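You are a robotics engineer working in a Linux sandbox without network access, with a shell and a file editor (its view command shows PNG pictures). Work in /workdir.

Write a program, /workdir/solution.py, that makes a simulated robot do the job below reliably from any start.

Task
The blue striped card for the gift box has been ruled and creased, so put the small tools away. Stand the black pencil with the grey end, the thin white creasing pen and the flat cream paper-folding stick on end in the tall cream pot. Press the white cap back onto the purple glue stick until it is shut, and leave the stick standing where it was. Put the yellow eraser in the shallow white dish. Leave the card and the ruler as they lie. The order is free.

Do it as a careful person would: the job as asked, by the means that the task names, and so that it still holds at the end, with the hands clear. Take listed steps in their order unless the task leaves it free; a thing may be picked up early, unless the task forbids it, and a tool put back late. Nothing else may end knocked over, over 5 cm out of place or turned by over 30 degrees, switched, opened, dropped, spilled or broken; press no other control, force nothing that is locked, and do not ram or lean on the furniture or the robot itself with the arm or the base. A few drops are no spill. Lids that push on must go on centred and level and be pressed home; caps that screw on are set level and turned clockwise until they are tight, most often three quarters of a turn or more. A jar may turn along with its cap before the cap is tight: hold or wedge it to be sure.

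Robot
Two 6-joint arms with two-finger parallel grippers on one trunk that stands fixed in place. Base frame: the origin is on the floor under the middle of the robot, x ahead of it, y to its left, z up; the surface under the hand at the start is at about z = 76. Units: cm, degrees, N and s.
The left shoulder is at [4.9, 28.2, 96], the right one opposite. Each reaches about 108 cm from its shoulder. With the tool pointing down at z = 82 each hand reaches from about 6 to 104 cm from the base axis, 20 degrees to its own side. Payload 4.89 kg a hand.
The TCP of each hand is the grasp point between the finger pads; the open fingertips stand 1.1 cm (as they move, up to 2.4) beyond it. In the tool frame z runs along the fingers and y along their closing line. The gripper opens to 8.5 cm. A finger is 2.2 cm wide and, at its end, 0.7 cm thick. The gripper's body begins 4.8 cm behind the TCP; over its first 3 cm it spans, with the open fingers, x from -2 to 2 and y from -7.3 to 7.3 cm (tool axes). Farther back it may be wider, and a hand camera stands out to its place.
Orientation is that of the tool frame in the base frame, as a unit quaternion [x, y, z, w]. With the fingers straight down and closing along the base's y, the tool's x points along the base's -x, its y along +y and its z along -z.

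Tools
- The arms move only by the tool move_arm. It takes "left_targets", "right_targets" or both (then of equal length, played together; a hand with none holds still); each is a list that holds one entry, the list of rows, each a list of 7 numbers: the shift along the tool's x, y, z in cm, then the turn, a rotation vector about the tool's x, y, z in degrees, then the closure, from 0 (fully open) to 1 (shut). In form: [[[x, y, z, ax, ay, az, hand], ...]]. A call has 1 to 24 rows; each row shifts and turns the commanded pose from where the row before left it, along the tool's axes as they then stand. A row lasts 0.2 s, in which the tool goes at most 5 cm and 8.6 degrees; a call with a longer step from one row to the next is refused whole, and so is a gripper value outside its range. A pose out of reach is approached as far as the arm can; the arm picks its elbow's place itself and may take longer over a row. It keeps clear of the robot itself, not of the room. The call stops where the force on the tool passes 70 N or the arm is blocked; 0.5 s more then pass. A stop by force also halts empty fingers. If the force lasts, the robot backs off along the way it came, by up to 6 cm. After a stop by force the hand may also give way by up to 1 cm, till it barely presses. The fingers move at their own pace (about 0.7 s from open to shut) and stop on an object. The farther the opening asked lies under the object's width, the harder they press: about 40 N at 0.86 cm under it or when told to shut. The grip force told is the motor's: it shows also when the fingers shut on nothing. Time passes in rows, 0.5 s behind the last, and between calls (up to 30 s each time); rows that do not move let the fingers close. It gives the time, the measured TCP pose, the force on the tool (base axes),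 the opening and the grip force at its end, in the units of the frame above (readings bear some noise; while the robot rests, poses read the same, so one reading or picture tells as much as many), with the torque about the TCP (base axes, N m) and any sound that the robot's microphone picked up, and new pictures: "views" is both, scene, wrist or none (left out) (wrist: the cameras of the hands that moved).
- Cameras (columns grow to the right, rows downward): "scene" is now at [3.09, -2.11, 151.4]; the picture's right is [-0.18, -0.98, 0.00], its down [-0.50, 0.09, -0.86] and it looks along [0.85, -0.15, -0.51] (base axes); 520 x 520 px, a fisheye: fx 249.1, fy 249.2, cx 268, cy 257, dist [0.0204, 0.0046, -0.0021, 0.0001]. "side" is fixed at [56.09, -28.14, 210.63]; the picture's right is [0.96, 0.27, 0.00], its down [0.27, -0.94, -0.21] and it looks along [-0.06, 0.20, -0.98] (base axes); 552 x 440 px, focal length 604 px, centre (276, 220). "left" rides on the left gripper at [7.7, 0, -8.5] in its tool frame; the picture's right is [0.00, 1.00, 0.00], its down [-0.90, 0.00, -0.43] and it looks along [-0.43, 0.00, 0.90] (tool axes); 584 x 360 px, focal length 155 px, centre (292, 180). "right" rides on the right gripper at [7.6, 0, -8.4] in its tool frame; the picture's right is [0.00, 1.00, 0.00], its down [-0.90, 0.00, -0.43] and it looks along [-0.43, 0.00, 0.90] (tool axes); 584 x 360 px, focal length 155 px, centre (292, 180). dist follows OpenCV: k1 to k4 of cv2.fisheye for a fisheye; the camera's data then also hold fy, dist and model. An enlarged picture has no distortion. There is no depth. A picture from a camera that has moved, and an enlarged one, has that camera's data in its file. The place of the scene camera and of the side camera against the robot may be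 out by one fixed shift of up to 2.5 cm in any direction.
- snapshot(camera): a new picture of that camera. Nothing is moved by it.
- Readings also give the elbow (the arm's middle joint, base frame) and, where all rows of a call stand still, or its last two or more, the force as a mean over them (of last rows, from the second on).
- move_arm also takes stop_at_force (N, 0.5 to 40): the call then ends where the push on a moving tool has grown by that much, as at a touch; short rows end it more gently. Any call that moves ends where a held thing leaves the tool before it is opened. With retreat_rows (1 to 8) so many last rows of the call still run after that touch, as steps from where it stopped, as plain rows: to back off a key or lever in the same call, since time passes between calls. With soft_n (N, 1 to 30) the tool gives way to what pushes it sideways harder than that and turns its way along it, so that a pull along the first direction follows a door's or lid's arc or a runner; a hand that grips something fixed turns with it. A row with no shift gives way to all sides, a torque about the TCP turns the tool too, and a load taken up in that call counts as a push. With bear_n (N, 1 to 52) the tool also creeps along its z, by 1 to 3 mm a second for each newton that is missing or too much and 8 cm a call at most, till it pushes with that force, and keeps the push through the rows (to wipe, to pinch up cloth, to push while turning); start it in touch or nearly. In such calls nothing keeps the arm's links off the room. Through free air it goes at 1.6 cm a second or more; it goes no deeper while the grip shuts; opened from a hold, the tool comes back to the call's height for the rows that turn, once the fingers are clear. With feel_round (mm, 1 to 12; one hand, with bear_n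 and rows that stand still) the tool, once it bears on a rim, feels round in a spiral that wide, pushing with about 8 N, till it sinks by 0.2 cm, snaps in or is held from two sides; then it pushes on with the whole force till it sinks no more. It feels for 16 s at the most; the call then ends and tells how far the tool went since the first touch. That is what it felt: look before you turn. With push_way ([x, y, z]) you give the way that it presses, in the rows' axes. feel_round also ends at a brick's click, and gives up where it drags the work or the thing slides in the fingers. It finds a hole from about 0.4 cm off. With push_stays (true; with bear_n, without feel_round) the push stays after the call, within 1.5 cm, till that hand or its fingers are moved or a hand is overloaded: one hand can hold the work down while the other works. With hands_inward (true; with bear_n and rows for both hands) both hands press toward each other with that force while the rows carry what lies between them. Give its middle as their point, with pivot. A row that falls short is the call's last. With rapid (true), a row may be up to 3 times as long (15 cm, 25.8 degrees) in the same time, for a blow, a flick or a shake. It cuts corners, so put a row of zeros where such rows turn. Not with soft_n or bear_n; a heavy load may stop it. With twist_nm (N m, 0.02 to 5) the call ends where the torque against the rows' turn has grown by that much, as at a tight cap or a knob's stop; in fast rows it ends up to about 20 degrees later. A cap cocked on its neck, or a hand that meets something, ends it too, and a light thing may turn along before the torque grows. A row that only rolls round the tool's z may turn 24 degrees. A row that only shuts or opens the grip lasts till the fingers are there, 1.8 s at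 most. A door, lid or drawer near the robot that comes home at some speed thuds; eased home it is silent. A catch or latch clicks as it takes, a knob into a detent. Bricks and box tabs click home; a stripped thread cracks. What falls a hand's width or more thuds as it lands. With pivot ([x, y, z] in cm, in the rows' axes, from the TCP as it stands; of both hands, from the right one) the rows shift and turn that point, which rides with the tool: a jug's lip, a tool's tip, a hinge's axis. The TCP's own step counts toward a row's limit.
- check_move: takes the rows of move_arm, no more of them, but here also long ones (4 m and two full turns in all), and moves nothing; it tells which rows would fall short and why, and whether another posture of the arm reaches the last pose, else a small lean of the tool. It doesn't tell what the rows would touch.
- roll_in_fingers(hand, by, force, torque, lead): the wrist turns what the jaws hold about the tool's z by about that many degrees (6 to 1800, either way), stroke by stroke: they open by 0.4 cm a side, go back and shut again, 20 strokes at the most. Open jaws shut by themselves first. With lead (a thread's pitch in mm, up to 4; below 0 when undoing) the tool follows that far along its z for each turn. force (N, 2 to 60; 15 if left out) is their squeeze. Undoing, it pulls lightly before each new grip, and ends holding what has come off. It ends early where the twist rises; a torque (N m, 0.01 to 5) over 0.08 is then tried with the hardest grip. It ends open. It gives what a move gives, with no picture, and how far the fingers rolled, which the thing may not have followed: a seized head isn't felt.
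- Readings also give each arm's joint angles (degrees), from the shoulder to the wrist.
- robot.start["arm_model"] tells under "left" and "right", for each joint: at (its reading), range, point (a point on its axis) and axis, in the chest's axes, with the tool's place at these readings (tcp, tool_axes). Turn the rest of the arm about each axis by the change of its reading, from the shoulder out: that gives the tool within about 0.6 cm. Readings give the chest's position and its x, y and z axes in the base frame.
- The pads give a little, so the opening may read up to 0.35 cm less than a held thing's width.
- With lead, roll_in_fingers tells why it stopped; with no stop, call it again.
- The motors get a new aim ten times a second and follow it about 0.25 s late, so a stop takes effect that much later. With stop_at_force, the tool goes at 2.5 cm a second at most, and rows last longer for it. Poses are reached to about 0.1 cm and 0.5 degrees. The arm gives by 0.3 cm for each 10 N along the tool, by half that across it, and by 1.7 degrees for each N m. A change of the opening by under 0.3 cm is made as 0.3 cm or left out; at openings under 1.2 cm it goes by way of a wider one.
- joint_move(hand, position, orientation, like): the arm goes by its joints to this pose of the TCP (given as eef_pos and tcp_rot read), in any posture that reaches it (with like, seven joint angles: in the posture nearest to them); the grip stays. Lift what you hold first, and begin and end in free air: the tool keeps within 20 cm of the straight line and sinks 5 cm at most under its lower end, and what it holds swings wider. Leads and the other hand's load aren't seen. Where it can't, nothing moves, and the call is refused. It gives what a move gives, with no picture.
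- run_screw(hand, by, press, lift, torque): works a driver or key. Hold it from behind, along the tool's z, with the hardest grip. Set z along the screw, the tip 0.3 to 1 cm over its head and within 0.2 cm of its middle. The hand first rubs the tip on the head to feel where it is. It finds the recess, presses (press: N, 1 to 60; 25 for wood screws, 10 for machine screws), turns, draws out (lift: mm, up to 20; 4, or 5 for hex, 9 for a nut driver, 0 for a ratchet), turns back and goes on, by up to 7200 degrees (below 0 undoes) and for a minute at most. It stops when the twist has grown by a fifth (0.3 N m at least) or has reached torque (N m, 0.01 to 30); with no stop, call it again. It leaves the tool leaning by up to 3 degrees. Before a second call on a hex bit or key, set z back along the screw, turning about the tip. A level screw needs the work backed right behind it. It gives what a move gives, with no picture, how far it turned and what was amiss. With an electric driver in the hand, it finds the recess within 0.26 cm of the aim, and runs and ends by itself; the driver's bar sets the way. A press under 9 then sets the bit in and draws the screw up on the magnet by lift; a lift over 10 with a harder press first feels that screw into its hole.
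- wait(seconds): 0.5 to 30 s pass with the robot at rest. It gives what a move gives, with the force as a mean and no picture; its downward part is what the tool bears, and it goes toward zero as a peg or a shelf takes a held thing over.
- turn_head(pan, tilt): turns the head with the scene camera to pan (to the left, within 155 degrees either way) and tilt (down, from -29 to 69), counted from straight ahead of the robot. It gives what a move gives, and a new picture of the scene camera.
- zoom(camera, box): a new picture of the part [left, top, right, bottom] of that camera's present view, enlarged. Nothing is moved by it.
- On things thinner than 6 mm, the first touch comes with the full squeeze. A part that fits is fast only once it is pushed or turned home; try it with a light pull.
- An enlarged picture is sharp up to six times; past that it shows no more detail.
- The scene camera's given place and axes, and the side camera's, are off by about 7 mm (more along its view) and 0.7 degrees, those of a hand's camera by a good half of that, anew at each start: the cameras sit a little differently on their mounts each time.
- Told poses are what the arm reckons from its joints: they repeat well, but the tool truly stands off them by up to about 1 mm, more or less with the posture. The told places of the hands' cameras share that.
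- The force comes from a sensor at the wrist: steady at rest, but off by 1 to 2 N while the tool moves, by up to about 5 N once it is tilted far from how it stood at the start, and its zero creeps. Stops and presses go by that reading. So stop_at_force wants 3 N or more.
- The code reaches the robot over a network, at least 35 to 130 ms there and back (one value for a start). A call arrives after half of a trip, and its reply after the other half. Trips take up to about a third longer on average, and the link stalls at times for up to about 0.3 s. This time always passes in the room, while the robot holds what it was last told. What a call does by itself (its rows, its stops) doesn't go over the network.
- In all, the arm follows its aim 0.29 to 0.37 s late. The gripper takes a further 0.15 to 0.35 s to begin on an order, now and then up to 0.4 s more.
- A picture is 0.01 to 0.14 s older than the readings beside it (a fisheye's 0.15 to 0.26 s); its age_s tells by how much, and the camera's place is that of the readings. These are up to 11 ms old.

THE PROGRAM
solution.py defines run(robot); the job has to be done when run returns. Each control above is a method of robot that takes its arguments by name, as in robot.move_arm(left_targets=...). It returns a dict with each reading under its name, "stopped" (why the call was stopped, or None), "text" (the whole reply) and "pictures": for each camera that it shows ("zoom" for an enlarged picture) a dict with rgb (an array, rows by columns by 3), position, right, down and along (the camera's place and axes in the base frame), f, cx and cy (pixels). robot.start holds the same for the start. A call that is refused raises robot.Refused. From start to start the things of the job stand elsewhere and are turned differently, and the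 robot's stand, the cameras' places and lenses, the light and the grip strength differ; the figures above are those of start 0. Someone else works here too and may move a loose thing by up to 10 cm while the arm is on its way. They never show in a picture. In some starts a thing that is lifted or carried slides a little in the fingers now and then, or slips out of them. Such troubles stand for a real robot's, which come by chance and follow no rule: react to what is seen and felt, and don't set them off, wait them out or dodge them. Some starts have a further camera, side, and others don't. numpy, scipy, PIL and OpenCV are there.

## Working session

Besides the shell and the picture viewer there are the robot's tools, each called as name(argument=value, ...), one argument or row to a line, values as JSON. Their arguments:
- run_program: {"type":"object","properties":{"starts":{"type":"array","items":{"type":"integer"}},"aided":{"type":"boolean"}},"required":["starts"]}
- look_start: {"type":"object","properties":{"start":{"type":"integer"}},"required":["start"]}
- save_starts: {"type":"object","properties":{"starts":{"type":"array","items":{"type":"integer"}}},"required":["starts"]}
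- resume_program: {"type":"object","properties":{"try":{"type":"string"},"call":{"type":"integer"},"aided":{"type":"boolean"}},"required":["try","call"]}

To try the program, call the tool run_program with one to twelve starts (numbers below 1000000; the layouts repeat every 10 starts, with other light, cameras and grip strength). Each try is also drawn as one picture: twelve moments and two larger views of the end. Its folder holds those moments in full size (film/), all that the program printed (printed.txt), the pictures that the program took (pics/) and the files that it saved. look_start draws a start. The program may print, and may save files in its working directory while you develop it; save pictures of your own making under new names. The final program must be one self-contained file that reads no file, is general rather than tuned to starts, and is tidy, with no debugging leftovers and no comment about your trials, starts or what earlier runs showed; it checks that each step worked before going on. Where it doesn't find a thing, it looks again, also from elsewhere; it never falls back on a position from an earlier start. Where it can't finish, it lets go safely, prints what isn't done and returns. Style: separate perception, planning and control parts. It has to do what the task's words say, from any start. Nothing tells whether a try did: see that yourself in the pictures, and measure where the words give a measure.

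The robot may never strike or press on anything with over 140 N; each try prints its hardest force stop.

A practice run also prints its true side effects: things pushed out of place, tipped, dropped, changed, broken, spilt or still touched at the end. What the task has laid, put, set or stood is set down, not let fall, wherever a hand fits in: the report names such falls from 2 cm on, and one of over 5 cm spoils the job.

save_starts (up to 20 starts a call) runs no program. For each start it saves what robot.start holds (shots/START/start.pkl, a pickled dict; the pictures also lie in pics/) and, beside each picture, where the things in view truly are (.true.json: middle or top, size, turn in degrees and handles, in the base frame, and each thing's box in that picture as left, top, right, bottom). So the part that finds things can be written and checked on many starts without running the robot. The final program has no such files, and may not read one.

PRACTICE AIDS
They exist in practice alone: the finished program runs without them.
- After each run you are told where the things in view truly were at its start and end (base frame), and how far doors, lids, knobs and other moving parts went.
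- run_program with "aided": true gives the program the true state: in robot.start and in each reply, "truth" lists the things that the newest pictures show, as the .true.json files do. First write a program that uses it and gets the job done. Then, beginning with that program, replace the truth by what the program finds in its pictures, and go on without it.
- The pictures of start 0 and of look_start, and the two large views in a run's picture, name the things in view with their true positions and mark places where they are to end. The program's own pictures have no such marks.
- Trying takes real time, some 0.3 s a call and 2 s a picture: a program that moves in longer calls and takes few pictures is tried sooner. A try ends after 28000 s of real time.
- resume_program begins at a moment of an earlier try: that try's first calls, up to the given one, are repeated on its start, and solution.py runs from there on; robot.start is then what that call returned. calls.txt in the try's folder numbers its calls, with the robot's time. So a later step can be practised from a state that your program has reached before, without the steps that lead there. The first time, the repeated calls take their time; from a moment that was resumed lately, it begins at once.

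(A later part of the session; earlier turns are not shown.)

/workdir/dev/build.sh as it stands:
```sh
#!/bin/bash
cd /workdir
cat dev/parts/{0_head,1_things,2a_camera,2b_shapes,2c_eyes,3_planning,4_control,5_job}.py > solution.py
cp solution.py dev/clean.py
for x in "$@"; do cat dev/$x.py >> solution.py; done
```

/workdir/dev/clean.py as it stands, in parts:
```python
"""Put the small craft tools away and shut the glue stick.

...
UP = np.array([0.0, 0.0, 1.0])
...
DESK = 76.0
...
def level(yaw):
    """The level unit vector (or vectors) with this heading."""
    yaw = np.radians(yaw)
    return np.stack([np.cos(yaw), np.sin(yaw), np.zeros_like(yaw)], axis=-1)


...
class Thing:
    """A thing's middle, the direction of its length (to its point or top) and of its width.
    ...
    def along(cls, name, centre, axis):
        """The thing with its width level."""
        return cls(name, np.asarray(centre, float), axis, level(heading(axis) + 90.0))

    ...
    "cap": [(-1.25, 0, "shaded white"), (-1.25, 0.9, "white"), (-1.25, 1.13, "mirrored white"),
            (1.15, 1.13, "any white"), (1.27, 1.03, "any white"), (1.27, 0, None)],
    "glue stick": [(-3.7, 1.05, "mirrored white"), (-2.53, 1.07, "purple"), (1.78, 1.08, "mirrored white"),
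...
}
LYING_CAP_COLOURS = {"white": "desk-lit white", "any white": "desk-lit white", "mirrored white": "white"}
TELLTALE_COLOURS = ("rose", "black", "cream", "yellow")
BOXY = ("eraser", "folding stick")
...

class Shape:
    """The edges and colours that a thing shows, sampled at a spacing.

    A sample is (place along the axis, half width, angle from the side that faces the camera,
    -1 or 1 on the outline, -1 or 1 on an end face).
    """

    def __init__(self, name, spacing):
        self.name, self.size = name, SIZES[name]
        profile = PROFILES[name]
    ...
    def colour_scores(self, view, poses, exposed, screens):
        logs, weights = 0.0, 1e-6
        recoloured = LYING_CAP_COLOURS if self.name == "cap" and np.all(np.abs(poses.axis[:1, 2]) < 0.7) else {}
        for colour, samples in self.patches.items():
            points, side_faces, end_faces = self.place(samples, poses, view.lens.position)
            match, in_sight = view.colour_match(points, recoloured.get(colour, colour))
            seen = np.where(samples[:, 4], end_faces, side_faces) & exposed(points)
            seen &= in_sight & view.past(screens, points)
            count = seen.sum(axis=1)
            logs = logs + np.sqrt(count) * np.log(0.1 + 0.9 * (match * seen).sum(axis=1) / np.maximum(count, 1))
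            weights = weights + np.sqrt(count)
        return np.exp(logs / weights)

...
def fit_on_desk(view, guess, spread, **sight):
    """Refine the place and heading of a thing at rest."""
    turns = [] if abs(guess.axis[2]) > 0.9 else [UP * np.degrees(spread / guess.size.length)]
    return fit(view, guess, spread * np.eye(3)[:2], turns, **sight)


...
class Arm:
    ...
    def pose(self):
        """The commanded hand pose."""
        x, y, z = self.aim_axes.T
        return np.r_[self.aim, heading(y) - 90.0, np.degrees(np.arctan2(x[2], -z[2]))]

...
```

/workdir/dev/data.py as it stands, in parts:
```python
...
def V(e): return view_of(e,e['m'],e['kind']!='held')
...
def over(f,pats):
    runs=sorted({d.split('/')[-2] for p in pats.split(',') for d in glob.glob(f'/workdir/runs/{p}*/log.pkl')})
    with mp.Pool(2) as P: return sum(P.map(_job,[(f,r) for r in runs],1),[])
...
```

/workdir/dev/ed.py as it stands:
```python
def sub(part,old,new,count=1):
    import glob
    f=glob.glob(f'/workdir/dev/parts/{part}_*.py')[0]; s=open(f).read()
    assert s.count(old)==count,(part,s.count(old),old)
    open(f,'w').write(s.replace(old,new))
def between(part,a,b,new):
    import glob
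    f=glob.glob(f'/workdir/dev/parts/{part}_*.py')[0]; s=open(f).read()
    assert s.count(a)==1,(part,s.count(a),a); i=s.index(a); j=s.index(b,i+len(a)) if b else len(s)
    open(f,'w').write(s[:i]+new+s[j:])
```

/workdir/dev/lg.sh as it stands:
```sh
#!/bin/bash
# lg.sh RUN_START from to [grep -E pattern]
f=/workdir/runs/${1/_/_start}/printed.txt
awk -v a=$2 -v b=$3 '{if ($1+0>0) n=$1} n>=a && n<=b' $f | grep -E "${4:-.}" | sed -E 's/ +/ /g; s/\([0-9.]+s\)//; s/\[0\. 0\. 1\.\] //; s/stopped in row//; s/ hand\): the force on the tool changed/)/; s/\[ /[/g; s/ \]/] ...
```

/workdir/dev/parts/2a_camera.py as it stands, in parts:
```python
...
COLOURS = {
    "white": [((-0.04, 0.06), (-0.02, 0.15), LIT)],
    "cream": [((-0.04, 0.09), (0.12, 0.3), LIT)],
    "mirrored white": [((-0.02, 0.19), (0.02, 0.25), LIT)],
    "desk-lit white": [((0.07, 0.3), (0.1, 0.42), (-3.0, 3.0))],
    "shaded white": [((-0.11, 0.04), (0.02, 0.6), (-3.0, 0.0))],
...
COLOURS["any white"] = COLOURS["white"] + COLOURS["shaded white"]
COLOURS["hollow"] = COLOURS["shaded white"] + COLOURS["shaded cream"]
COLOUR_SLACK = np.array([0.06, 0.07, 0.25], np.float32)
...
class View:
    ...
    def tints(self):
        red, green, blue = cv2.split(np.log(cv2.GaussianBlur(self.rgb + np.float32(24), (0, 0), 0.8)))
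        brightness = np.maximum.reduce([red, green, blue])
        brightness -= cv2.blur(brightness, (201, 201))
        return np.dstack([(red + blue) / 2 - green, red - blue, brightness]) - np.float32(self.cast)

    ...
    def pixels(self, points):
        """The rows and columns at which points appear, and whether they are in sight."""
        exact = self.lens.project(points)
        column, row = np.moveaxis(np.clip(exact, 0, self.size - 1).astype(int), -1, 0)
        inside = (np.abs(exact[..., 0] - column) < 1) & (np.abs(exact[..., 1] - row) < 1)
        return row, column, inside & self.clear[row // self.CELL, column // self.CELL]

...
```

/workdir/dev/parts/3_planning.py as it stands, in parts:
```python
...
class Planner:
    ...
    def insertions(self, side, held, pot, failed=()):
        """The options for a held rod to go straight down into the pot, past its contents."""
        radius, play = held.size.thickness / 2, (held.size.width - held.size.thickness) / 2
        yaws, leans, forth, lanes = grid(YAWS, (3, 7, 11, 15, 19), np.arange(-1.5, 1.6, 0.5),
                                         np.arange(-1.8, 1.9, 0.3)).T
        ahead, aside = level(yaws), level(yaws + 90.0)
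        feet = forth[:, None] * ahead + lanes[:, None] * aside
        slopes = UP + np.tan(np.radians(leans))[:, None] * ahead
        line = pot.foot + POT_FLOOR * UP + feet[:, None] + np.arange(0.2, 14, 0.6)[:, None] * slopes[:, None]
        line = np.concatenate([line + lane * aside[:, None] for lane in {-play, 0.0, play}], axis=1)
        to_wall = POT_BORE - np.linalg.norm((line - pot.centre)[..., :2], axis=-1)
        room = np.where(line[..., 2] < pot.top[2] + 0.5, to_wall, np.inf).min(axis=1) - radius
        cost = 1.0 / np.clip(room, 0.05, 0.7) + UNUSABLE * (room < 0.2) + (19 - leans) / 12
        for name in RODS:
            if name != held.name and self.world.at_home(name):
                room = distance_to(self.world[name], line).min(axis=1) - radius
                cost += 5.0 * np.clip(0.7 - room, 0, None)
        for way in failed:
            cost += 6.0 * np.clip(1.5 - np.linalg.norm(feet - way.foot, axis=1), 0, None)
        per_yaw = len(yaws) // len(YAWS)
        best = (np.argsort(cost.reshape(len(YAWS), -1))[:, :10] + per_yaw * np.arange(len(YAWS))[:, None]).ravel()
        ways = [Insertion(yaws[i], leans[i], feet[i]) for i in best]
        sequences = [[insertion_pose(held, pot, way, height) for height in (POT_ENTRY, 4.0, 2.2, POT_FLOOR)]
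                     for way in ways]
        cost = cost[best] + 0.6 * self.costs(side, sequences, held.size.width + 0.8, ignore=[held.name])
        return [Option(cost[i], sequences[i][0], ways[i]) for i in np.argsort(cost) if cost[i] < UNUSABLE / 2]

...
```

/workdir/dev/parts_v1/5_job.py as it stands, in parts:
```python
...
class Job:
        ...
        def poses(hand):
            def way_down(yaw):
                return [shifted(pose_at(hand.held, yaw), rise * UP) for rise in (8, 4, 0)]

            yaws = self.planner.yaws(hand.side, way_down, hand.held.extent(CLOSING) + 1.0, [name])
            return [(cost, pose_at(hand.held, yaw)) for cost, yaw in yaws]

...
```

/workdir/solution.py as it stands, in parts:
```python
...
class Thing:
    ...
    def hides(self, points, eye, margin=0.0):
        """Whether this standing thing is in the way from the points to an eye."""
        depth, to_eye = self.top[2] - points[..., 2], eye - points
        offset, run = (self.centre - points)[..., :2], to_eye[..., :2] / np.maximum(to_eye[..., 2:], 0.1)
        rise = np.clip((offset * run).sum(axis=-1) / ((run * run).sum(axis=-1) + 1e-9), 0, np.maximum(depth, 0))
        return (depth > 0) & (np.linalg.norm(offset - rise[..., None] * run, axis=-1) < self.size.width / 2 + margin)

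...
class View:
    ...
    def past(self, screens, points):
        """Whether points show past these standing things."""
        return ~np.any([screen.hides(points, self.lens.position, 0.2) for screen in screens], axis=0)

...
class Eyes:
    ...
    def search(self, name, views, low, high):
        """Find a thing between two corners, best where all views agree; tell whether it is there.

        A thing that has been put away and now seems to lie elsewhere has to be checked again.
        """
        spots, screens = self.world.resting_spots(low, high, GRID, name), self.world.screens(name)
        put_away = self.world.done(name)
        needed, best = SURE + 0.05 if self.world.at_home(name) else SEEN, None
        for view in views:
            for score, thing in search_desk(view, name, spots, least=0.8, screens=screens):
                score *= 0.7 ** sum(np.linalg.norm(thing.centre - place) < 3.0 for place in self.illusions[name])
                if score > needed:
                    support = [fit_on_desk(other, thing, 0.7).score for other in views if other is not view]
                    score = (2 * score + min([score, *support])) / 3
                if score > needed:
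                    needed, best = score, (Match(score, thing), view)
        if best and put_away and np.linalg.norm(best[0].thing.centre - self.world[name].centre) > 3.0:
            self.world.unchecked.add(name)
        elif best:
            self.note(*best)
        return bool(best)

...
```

```bash
cd /workdir/dev && export OMP_NUM_THREADS=1 OPENBLAS_NUM_THREADS=1 && ./lg.sh 018_147 119 190 "stop:|best_grasp|Setback|find_near.*cap|measure .*cap|fit_in_hand|go " | cut -c1-135; cat > t_cap2.py <<'EOF'
from data import *
def f(run,L):
    seen=set()
    for e in L['log']:
        T=e['truth'].get('cap')
        if not T or 20<T['tilt']<160: continue
        k=e['kind']
        if k=='held' and e['held']['name']!='cap' or k in('measure','track') and e['tag'][1]!='cap' or k=='contents' and e['tag'][1]!='glue stick' or k=='calib': continue
        if k=='survey' and T['centre'][2]>78: continue
        key=(k,*(e['tool'][0]/4).round(),*np.round(np.array(T['centre'])/2))
        if key in seen: continue
        seen.add(key); v=V(e); c=np.array(T['centre'])
        if not v.pixels(c[None])[2].all(): continue
        up=T['tilt']<90; t=Thing.along('cap',c,UP if up else -UP)
        m=fit_on_desk(v,t,.4); t=m.thing; w=fit_on_desk(v,replace(t,axis=-t.axis),.2)
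        if m.score<.3: continue
        g=lambda r:np.median(v.tints[v.pixels(t.centre+1.25*UP+r*level(np.arange(0,360,30.)))[:2]],0)
        yield (up,k),np.r_[g(.45),g(1.0)[2]-g(.45)[2],m.score,w.score]
R=defaultdict(list)
for k,r in over(f,'015,016,017,018'): R[k].append(r)
for k,r in sorted(R.items()): print(k,len(r),'min',np.min(r,0),'med',np.median(r,0),'max',np.max(r,0))
EOF
python t_cap2.py
```

```text
 119 219.0 find_near -> 0.63 <cap [55.37 2.26 77.13] [-0.51 -0.86 0.] err [-0.03 0.06 0.03]> 
 119 219.0 measure right cap -> 2.51 
 119 219.0 best_grasp -> left [54.59 0.96 78.64 59.04 -45.] gap 4.1 
 119 219.0 go left [54.59 0.96 82.64 59.04 -45.] cap
 124 229.0 find_near -> 0.42 <cap [55.16 2.17 77.13] [-0.53 -0.85 0.] err [-0.24 -0.03 0.03]> 
 127 232.7 find_near -> 0.46 <cap [55.18 2.1 77.13] [-0.49 -0.87 0.] err [-0.22 -0.1 0.03]> 
 128 232.7 find_near -> 0.31 <cap [55.08 1.94 77.13] [-0.52 -0.85 0.] err [-0.32 -0.26 0.03]> 
 129 232.7 find_near -> 0.43 <cap [55.17 2.05 77.13] [-0.47 -0.88 0.] err [-0.23 -0.15 0.03]> 
Setback with the cap: the cap cannot be made out from close by.
 144 245.1 go right [39.1 34.69 90.7 0. 0.]
 149 284.1 go right [59.37 -35. 99.37 0. 15.]
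 155 290.6 go right [59.37 0. 99.37 0. 15.]
 160 295.4 best_grasp -> left [54.77 1. 78.64 -119.47 45.] gap 4.1 
 160 295.4 go left [54.77 1. 82.64 -119.47 45.] cap
 165 306.3 find_near -> 0.82 <cap [55.15 2.18 77.13] [-0.49 -0.87 0.] err [-0.25 -0.02 0.03]> 
 169 311.2 find_near -> 0.78 <cap [55.24 2.13 77.13] [-0.51 -0.86 0.] err [-0.16 -0.07 0.03]> 
 170 311.2 find_near -> 0.75 <cap [55.23 2.12 77.13] [-0.51 -0.86 0.] err [-0.17 -0.08 0.03]> 
 170 311.2 measure left cap -> 0.01 
 175 319.8 fit_in_hand -> 0.66 <cap [55.23 2.21 80.09] [-0.52 -0.86 -0.01] err [-0.07 0.01 -0.11]> 
 178 319.8 go left [61.09 1.56 82.87 -90. -45.]
 181 331.0 stop:  10 (left) [61.12 1.54 78.9] [1.7 -1.7 1.3]
 184 334.3 find_near -> 0.61 <cap [61.07 0.15 77.29] [0. -0.01 1.] err [-0.03 0.15 0.09]> 
 184 334.3 measure left cap -> 0.18 
 184 334.3 best_grasp -> right [61.07 0.17 79.23 30. 0.] gap 4.1 
 184 334.3 go right [61.07 0.17 83.23 30. 0.] cap
 188 343.7 find_near -> 0.74 <cap [61.21 0.2 77.29] [0. -0.01 1.] err [0.11 0.2 0.09]> 
(False, 'held') 20 min [-0.06  0.04 -0.85  0.46  0.36  0.37] med [-0.03  0.27 -0.6   0.81  0.79  0.7 ] max [-0.    0.39 -0.06  0.98  0.87  0.72]
(False, 'measure') 5 min [-0.03  0.09 -1.09  0.47  0.9   0.51] med [-0.02  0.17 -0.87  1.14  0.93  0.6 ] max [ 0.    0.35 -0.42  1.49  0.95  0.74]
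(False, 'survey') 10 min [-0.02  0.06 -1.11  0.56  0.61  0.58] med [-0.02  0.15 -0.91  0.95  0.72  0.67] max [ 0.05  0.18 -0.55  1.14  0.81  0.74]
(False, 'track') 7 min [-0.05  0.07 -1.61  0.66  0.59  0.62] med [-0.02  0.17 -0.88  1.18  0.81  0.72] max [ 0.03  0.37 -0.49  1.7   0.87  0.75]
(True, 'contents') 17 min [-0.02  0.02 -0.1   0.    0.66  0.56] med [0.01 0.05 0.04 0.02 0.78 0.63] max [0.02 0.1  0.14 0.11 0.82 0.69]
(True, 'held') 53 min [-0.03 -0.03 -0.63 -0.23  0.45  0.19] med [ 0.01  0.07 -0.04  0.05  0.71  0.48] max [0.05 0.32 0.35 0.34 0.84 0.65]
(True, 'measure') 24 min [-0.01  0.03  0.01 -0.03  0.62  0.42] med [ 0.    0.05  0.08 -0.01  0.83  0.57] max [0.03 0.12 0.18 0.11 0.91 0.66]
(True, 'survey') 36 min [-0.02 -0.    0.03 -0.08  0.41  0.19] med [ 0.01  0.05  0.09 -0.01  0.73  0.57] max [0.03 0.08 0.24 0.01 0.81 0.74]
(True, 'track') 45 min [-0.02  0.01  0.01 -0.04  0.47  0.15] med [ 0.    0.05  0.25 -0.    0.75  0.34] max [0.02 0.12 0.51 0.11 0.84 0.7 ]
```

```bash
cd /workdir/dev && export OMP_NUM_THREADS=1 OPENBLAS_NUM_THREADS=1 && python - <<'EOF'
from ed import *
sub('2a','''    "cream": [''','''    "bright white": [((-0.04, 0.07), (-0.02, 0.15), (-0.2, 3.0))],
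    "cream": [''')
sub('2a','''COLOURS["hollow"] =''','''COLOURS["side-lit white"] = COLOURS["bright white"] + COLOURS["desk-lit white"]
COLOURS["hollow"] =''')
sub('2b','''(1.15, 1.13, "any white"), (1.27, 1.03, "any white"), (1.27, 0, None)],''','''(1.15, 1.13, "bright white"), (1.27, 1.03, "bright white"), (1.27, 0, None)],''')
sub('2b','''LYING_CAP_COLOURS = {"white": "desk-lit white", "any white": "desk-lit white", "mirrored white": "white"}
''','')
sub('2b','''        recoloured = LYING_CAP_COLOURS if self.name == "cap" and np.all(np.abs(poses.axis[:1, 2]) < 0.7) else {}
''','''        recoloured = cap_colours(poses[:1]) if self.name == "cap" else {}
''')
sub('2b','''class Shape:
''','''def cap_colours(pose):
    """The colours that replace those of a standing cap where it lies on its side or is raised into the hand's shade."""
    if np.all(np.abs(pose.axis[..., 2]) < 0.7):
        return {"white": "side-lit white", "bright white": "side-lit white", "mirrored white": "white"}
    return {"bright white": "any white"} if np.all(pose.centre[..., 2] > DESK + 3.0) else {}


class Shape:
''')
EOF
python t_cap2.py; python t_cap.py 018 | cut -c1-130 | awk '{split($3,a,"/"); if (a[1]<0.58 || a[1]-a[2]<0.1) print}'
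```

```text
(False, 'held') 20 min [-0.06  0.04 -0.85  0.46  0.36  0.37] med [-0.03  0.27 -0.6   0.81  0.79  0.7 ] max [-0.    0.39 -0.06  0.98  0.87  0.72]
(False, 'measure') 5 min [-0.03  0.09 -1.09  0.47  0.9   0.24] med [-0.02  0.17 -0.87  1.14  0.93  0.32] max [ 0.    0.35 -0.42  1.49  0.95  0.44]
(False, 'survey') 10 min [-0.02  0.06 -1.11  0.56  0.61  0.33] med [-0.02  0.15 -0.91  0.95  0.72  0.39] max [ 0.05  0.18 -0.55  1.14  0.81  0.46]
(False, 'track') 7 min [-0.05  0.07 -1.61  0.66  0.59  0.38] med [-0.02  0.17 -0.88  1.18  0.81  0.47] max [ 0.03  0.37 -0.49  1.7   0.87  0.48]
(True, 'contents') 17 min [-0.02  0.02 -0.1   0.    0.66  0.56] med [0.01 0.05 0.04 0.02 0.78 0.63] max [0.02 0.1  0.14 0.11 0.82 0.69]
(True, 'held') 53 min [-0.03 -0.03 -0.63 -0.23  0.45  0.19] med [ 0.01  0.07 -0.04  0.05  0.71  0.48] max [0.05 0.32 0.35 0.34 0.84 0.65]
(True, 'measure') 24 min [-0.01  0.03  0.01 -0.03  0.62  0.42] med [ 0.    0.05  0.08 -0.01  0.83  0.57] max [0.03 0.12 0.18 0.11 0.91 0.66]
(True, 'survey') 36 min [-0.02 -0.    0.03 -0.08  0.41  0.18] med [ 0.01  0.05  0.09 -0.01  0.73  0.57] max [0.03 0.08 0.24 0.01 0.81 0.74]
(True, 'track') 45 min [-0.02  0.01  0.01 -0.04  0.47  0.15] med [ 0.    0.05  0.25 -0.    0.75  0.34] max [0.02 0.12 0.51 0.11 0.84 0.7 ]
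41:62 su 0.63/0.56 F 0.39 mirr[0.01 0.05 0.12] brig[ 0.1   0.19 -0.13] edge 0.71
47:53 su 0.37/0.00 F 0.31 mirr[ 0.1   0.1  -0.01] brig[ 0.02 -0.04  0.  ] edge 0.42
47:59 su 0.66/0.62 F 0.40 mirr[0.01 0.06 0.03] brig[ 0.13  0.14 -0.1 ] edge 0.75
47:63 tr 0.71/0.61 F 0.00 shad[ 0.    0.15 -0.19] whit[0.07 0.13 0.02] mirr[0.01 0.05 0.03] edge 0.80
47:103 tr 0.53/0.47 F 0.32 shad[ 0.03  0.11 -0.48] whit[0.05 0.06 0.12] mirr[ 0.17  0.19 -0.01] edge 0.61
47:124 tr 0.66/0.65 F 0.29 mirr[0.01 0.   0.01] brig[0.02 0.12 0.01] edge 0.75
47:127 tr 0.57/0.49 F 0.26 mirr[-0.01  0.04  0.17] brig[0.03 0.15 0.1 ] edge 0.70
47:138 su 0.30/0.29 F 0.31 mirr[ 0.17  0.22 -0.05] brig[-0.01  0.03  0.01] edge 0.38
47:144 su 0.64/0.63 F 0.41 shad[0.04 0.15 0.01] whit[0.08 0.16 0.01] mirr[-0.    0.04  0.02] edge 0.75
47:155 sc 0.62/0.54 F 0.26 mirr[0.01 0.06 0.03] brig[0.06 0.18 0.01] edge 0.76
47:160 sc 0.65/0.62 F 0.25 mirr[0.01 0.06 0.  ] brig[ 0.1   0.17 -0.01] edge 0.74
47:213 su 0.55/0.53 F 0.36 mirr[0.01 0.   0.01] brig[ 0.08  0.13 -0.82] edge 0.63
47:222 tr 0.56/0.53 F 0.06 shad[ 0.04  0.04 -0.92] whit[ 0.11  0.11 -0.17] mirr[0.01 0.05 0.03] edge 0.71
47:225 tr 0.72/0.72 F 0.18 mirr[0.01 0.06 0.01] edge 0.82
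48:58 su 0.54/0.31 F 0.37 mirr[0.03 0.07 0.06] brig[ 0.17  0.16 -0.37] edge 0.63
48:95 tr 0.57/0.51 F 0.00 mirr[0.03 0.05 0.08] brig[ 0.17  0.17 -0.36] edge 0.66
48:98 tr 0.66/0.59 F 0.17 shad[ 0.02  0.13 -0.3 ] whit[0.1  0.15 0.11] mirr[0.01 0.08 0.12] edge 0.78
```

View /workdir/dev/a.png

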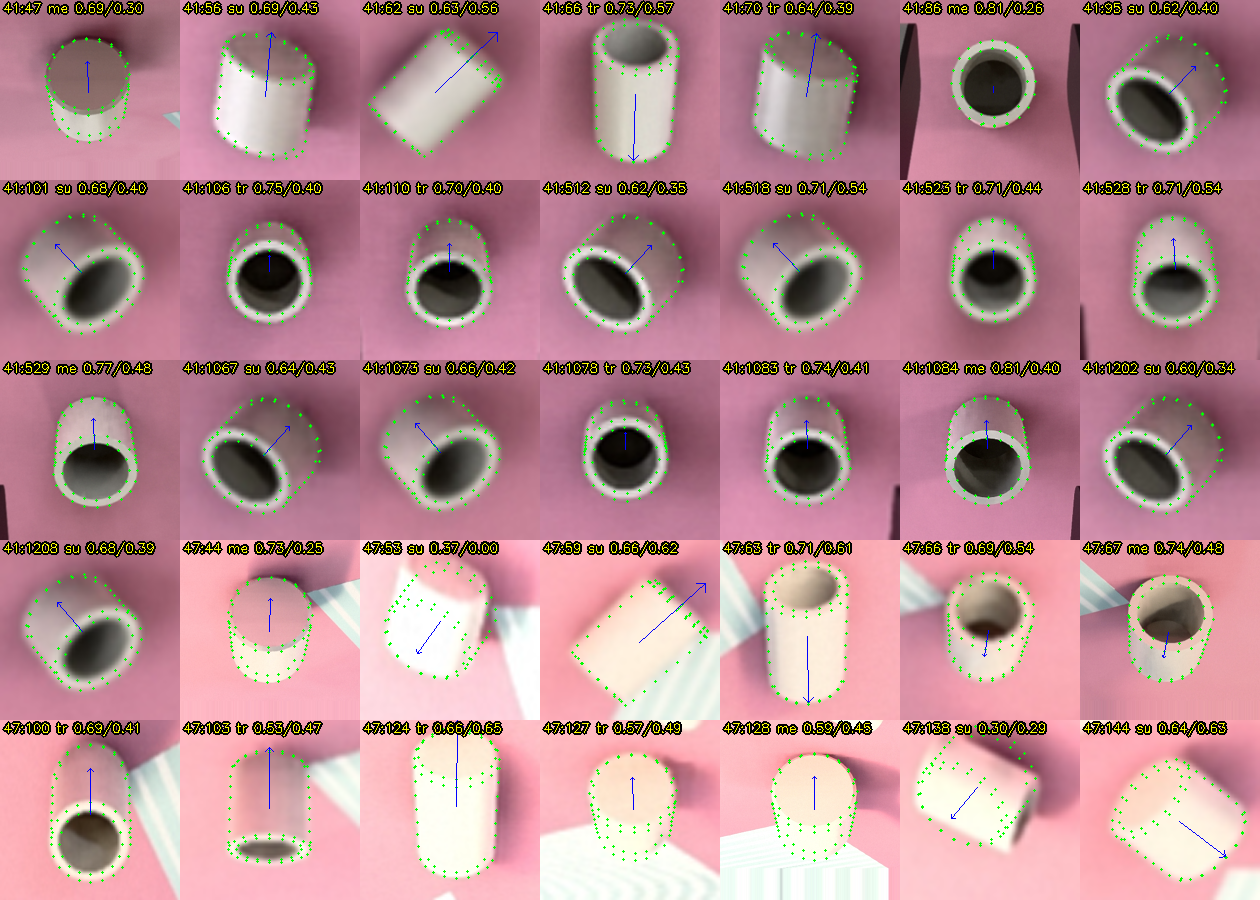

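```bash
cd /workdir/dev && python - <<'EOF'
from ed import *
sub('2c','''                    support = [fit_on_desk(other, thing, 0.7).score for other in views if other is not view]
''','''                    support = [fit_on_desk(other, thing, 0.7).score for other in views
                               if other is not view and other.past(screens, thing.centre)]
''')
EOF
./build.sh spy; cd ..; python -c "
import solution as s, numpy as np
t=s.Thing.along('pot',[50,0,80.5],s.UP)
print(t.hides(np.array([50,4,77.]),np.array([40,-30,130.]),.2), ~np.any([],axis=0))"
```

```text
True True
```

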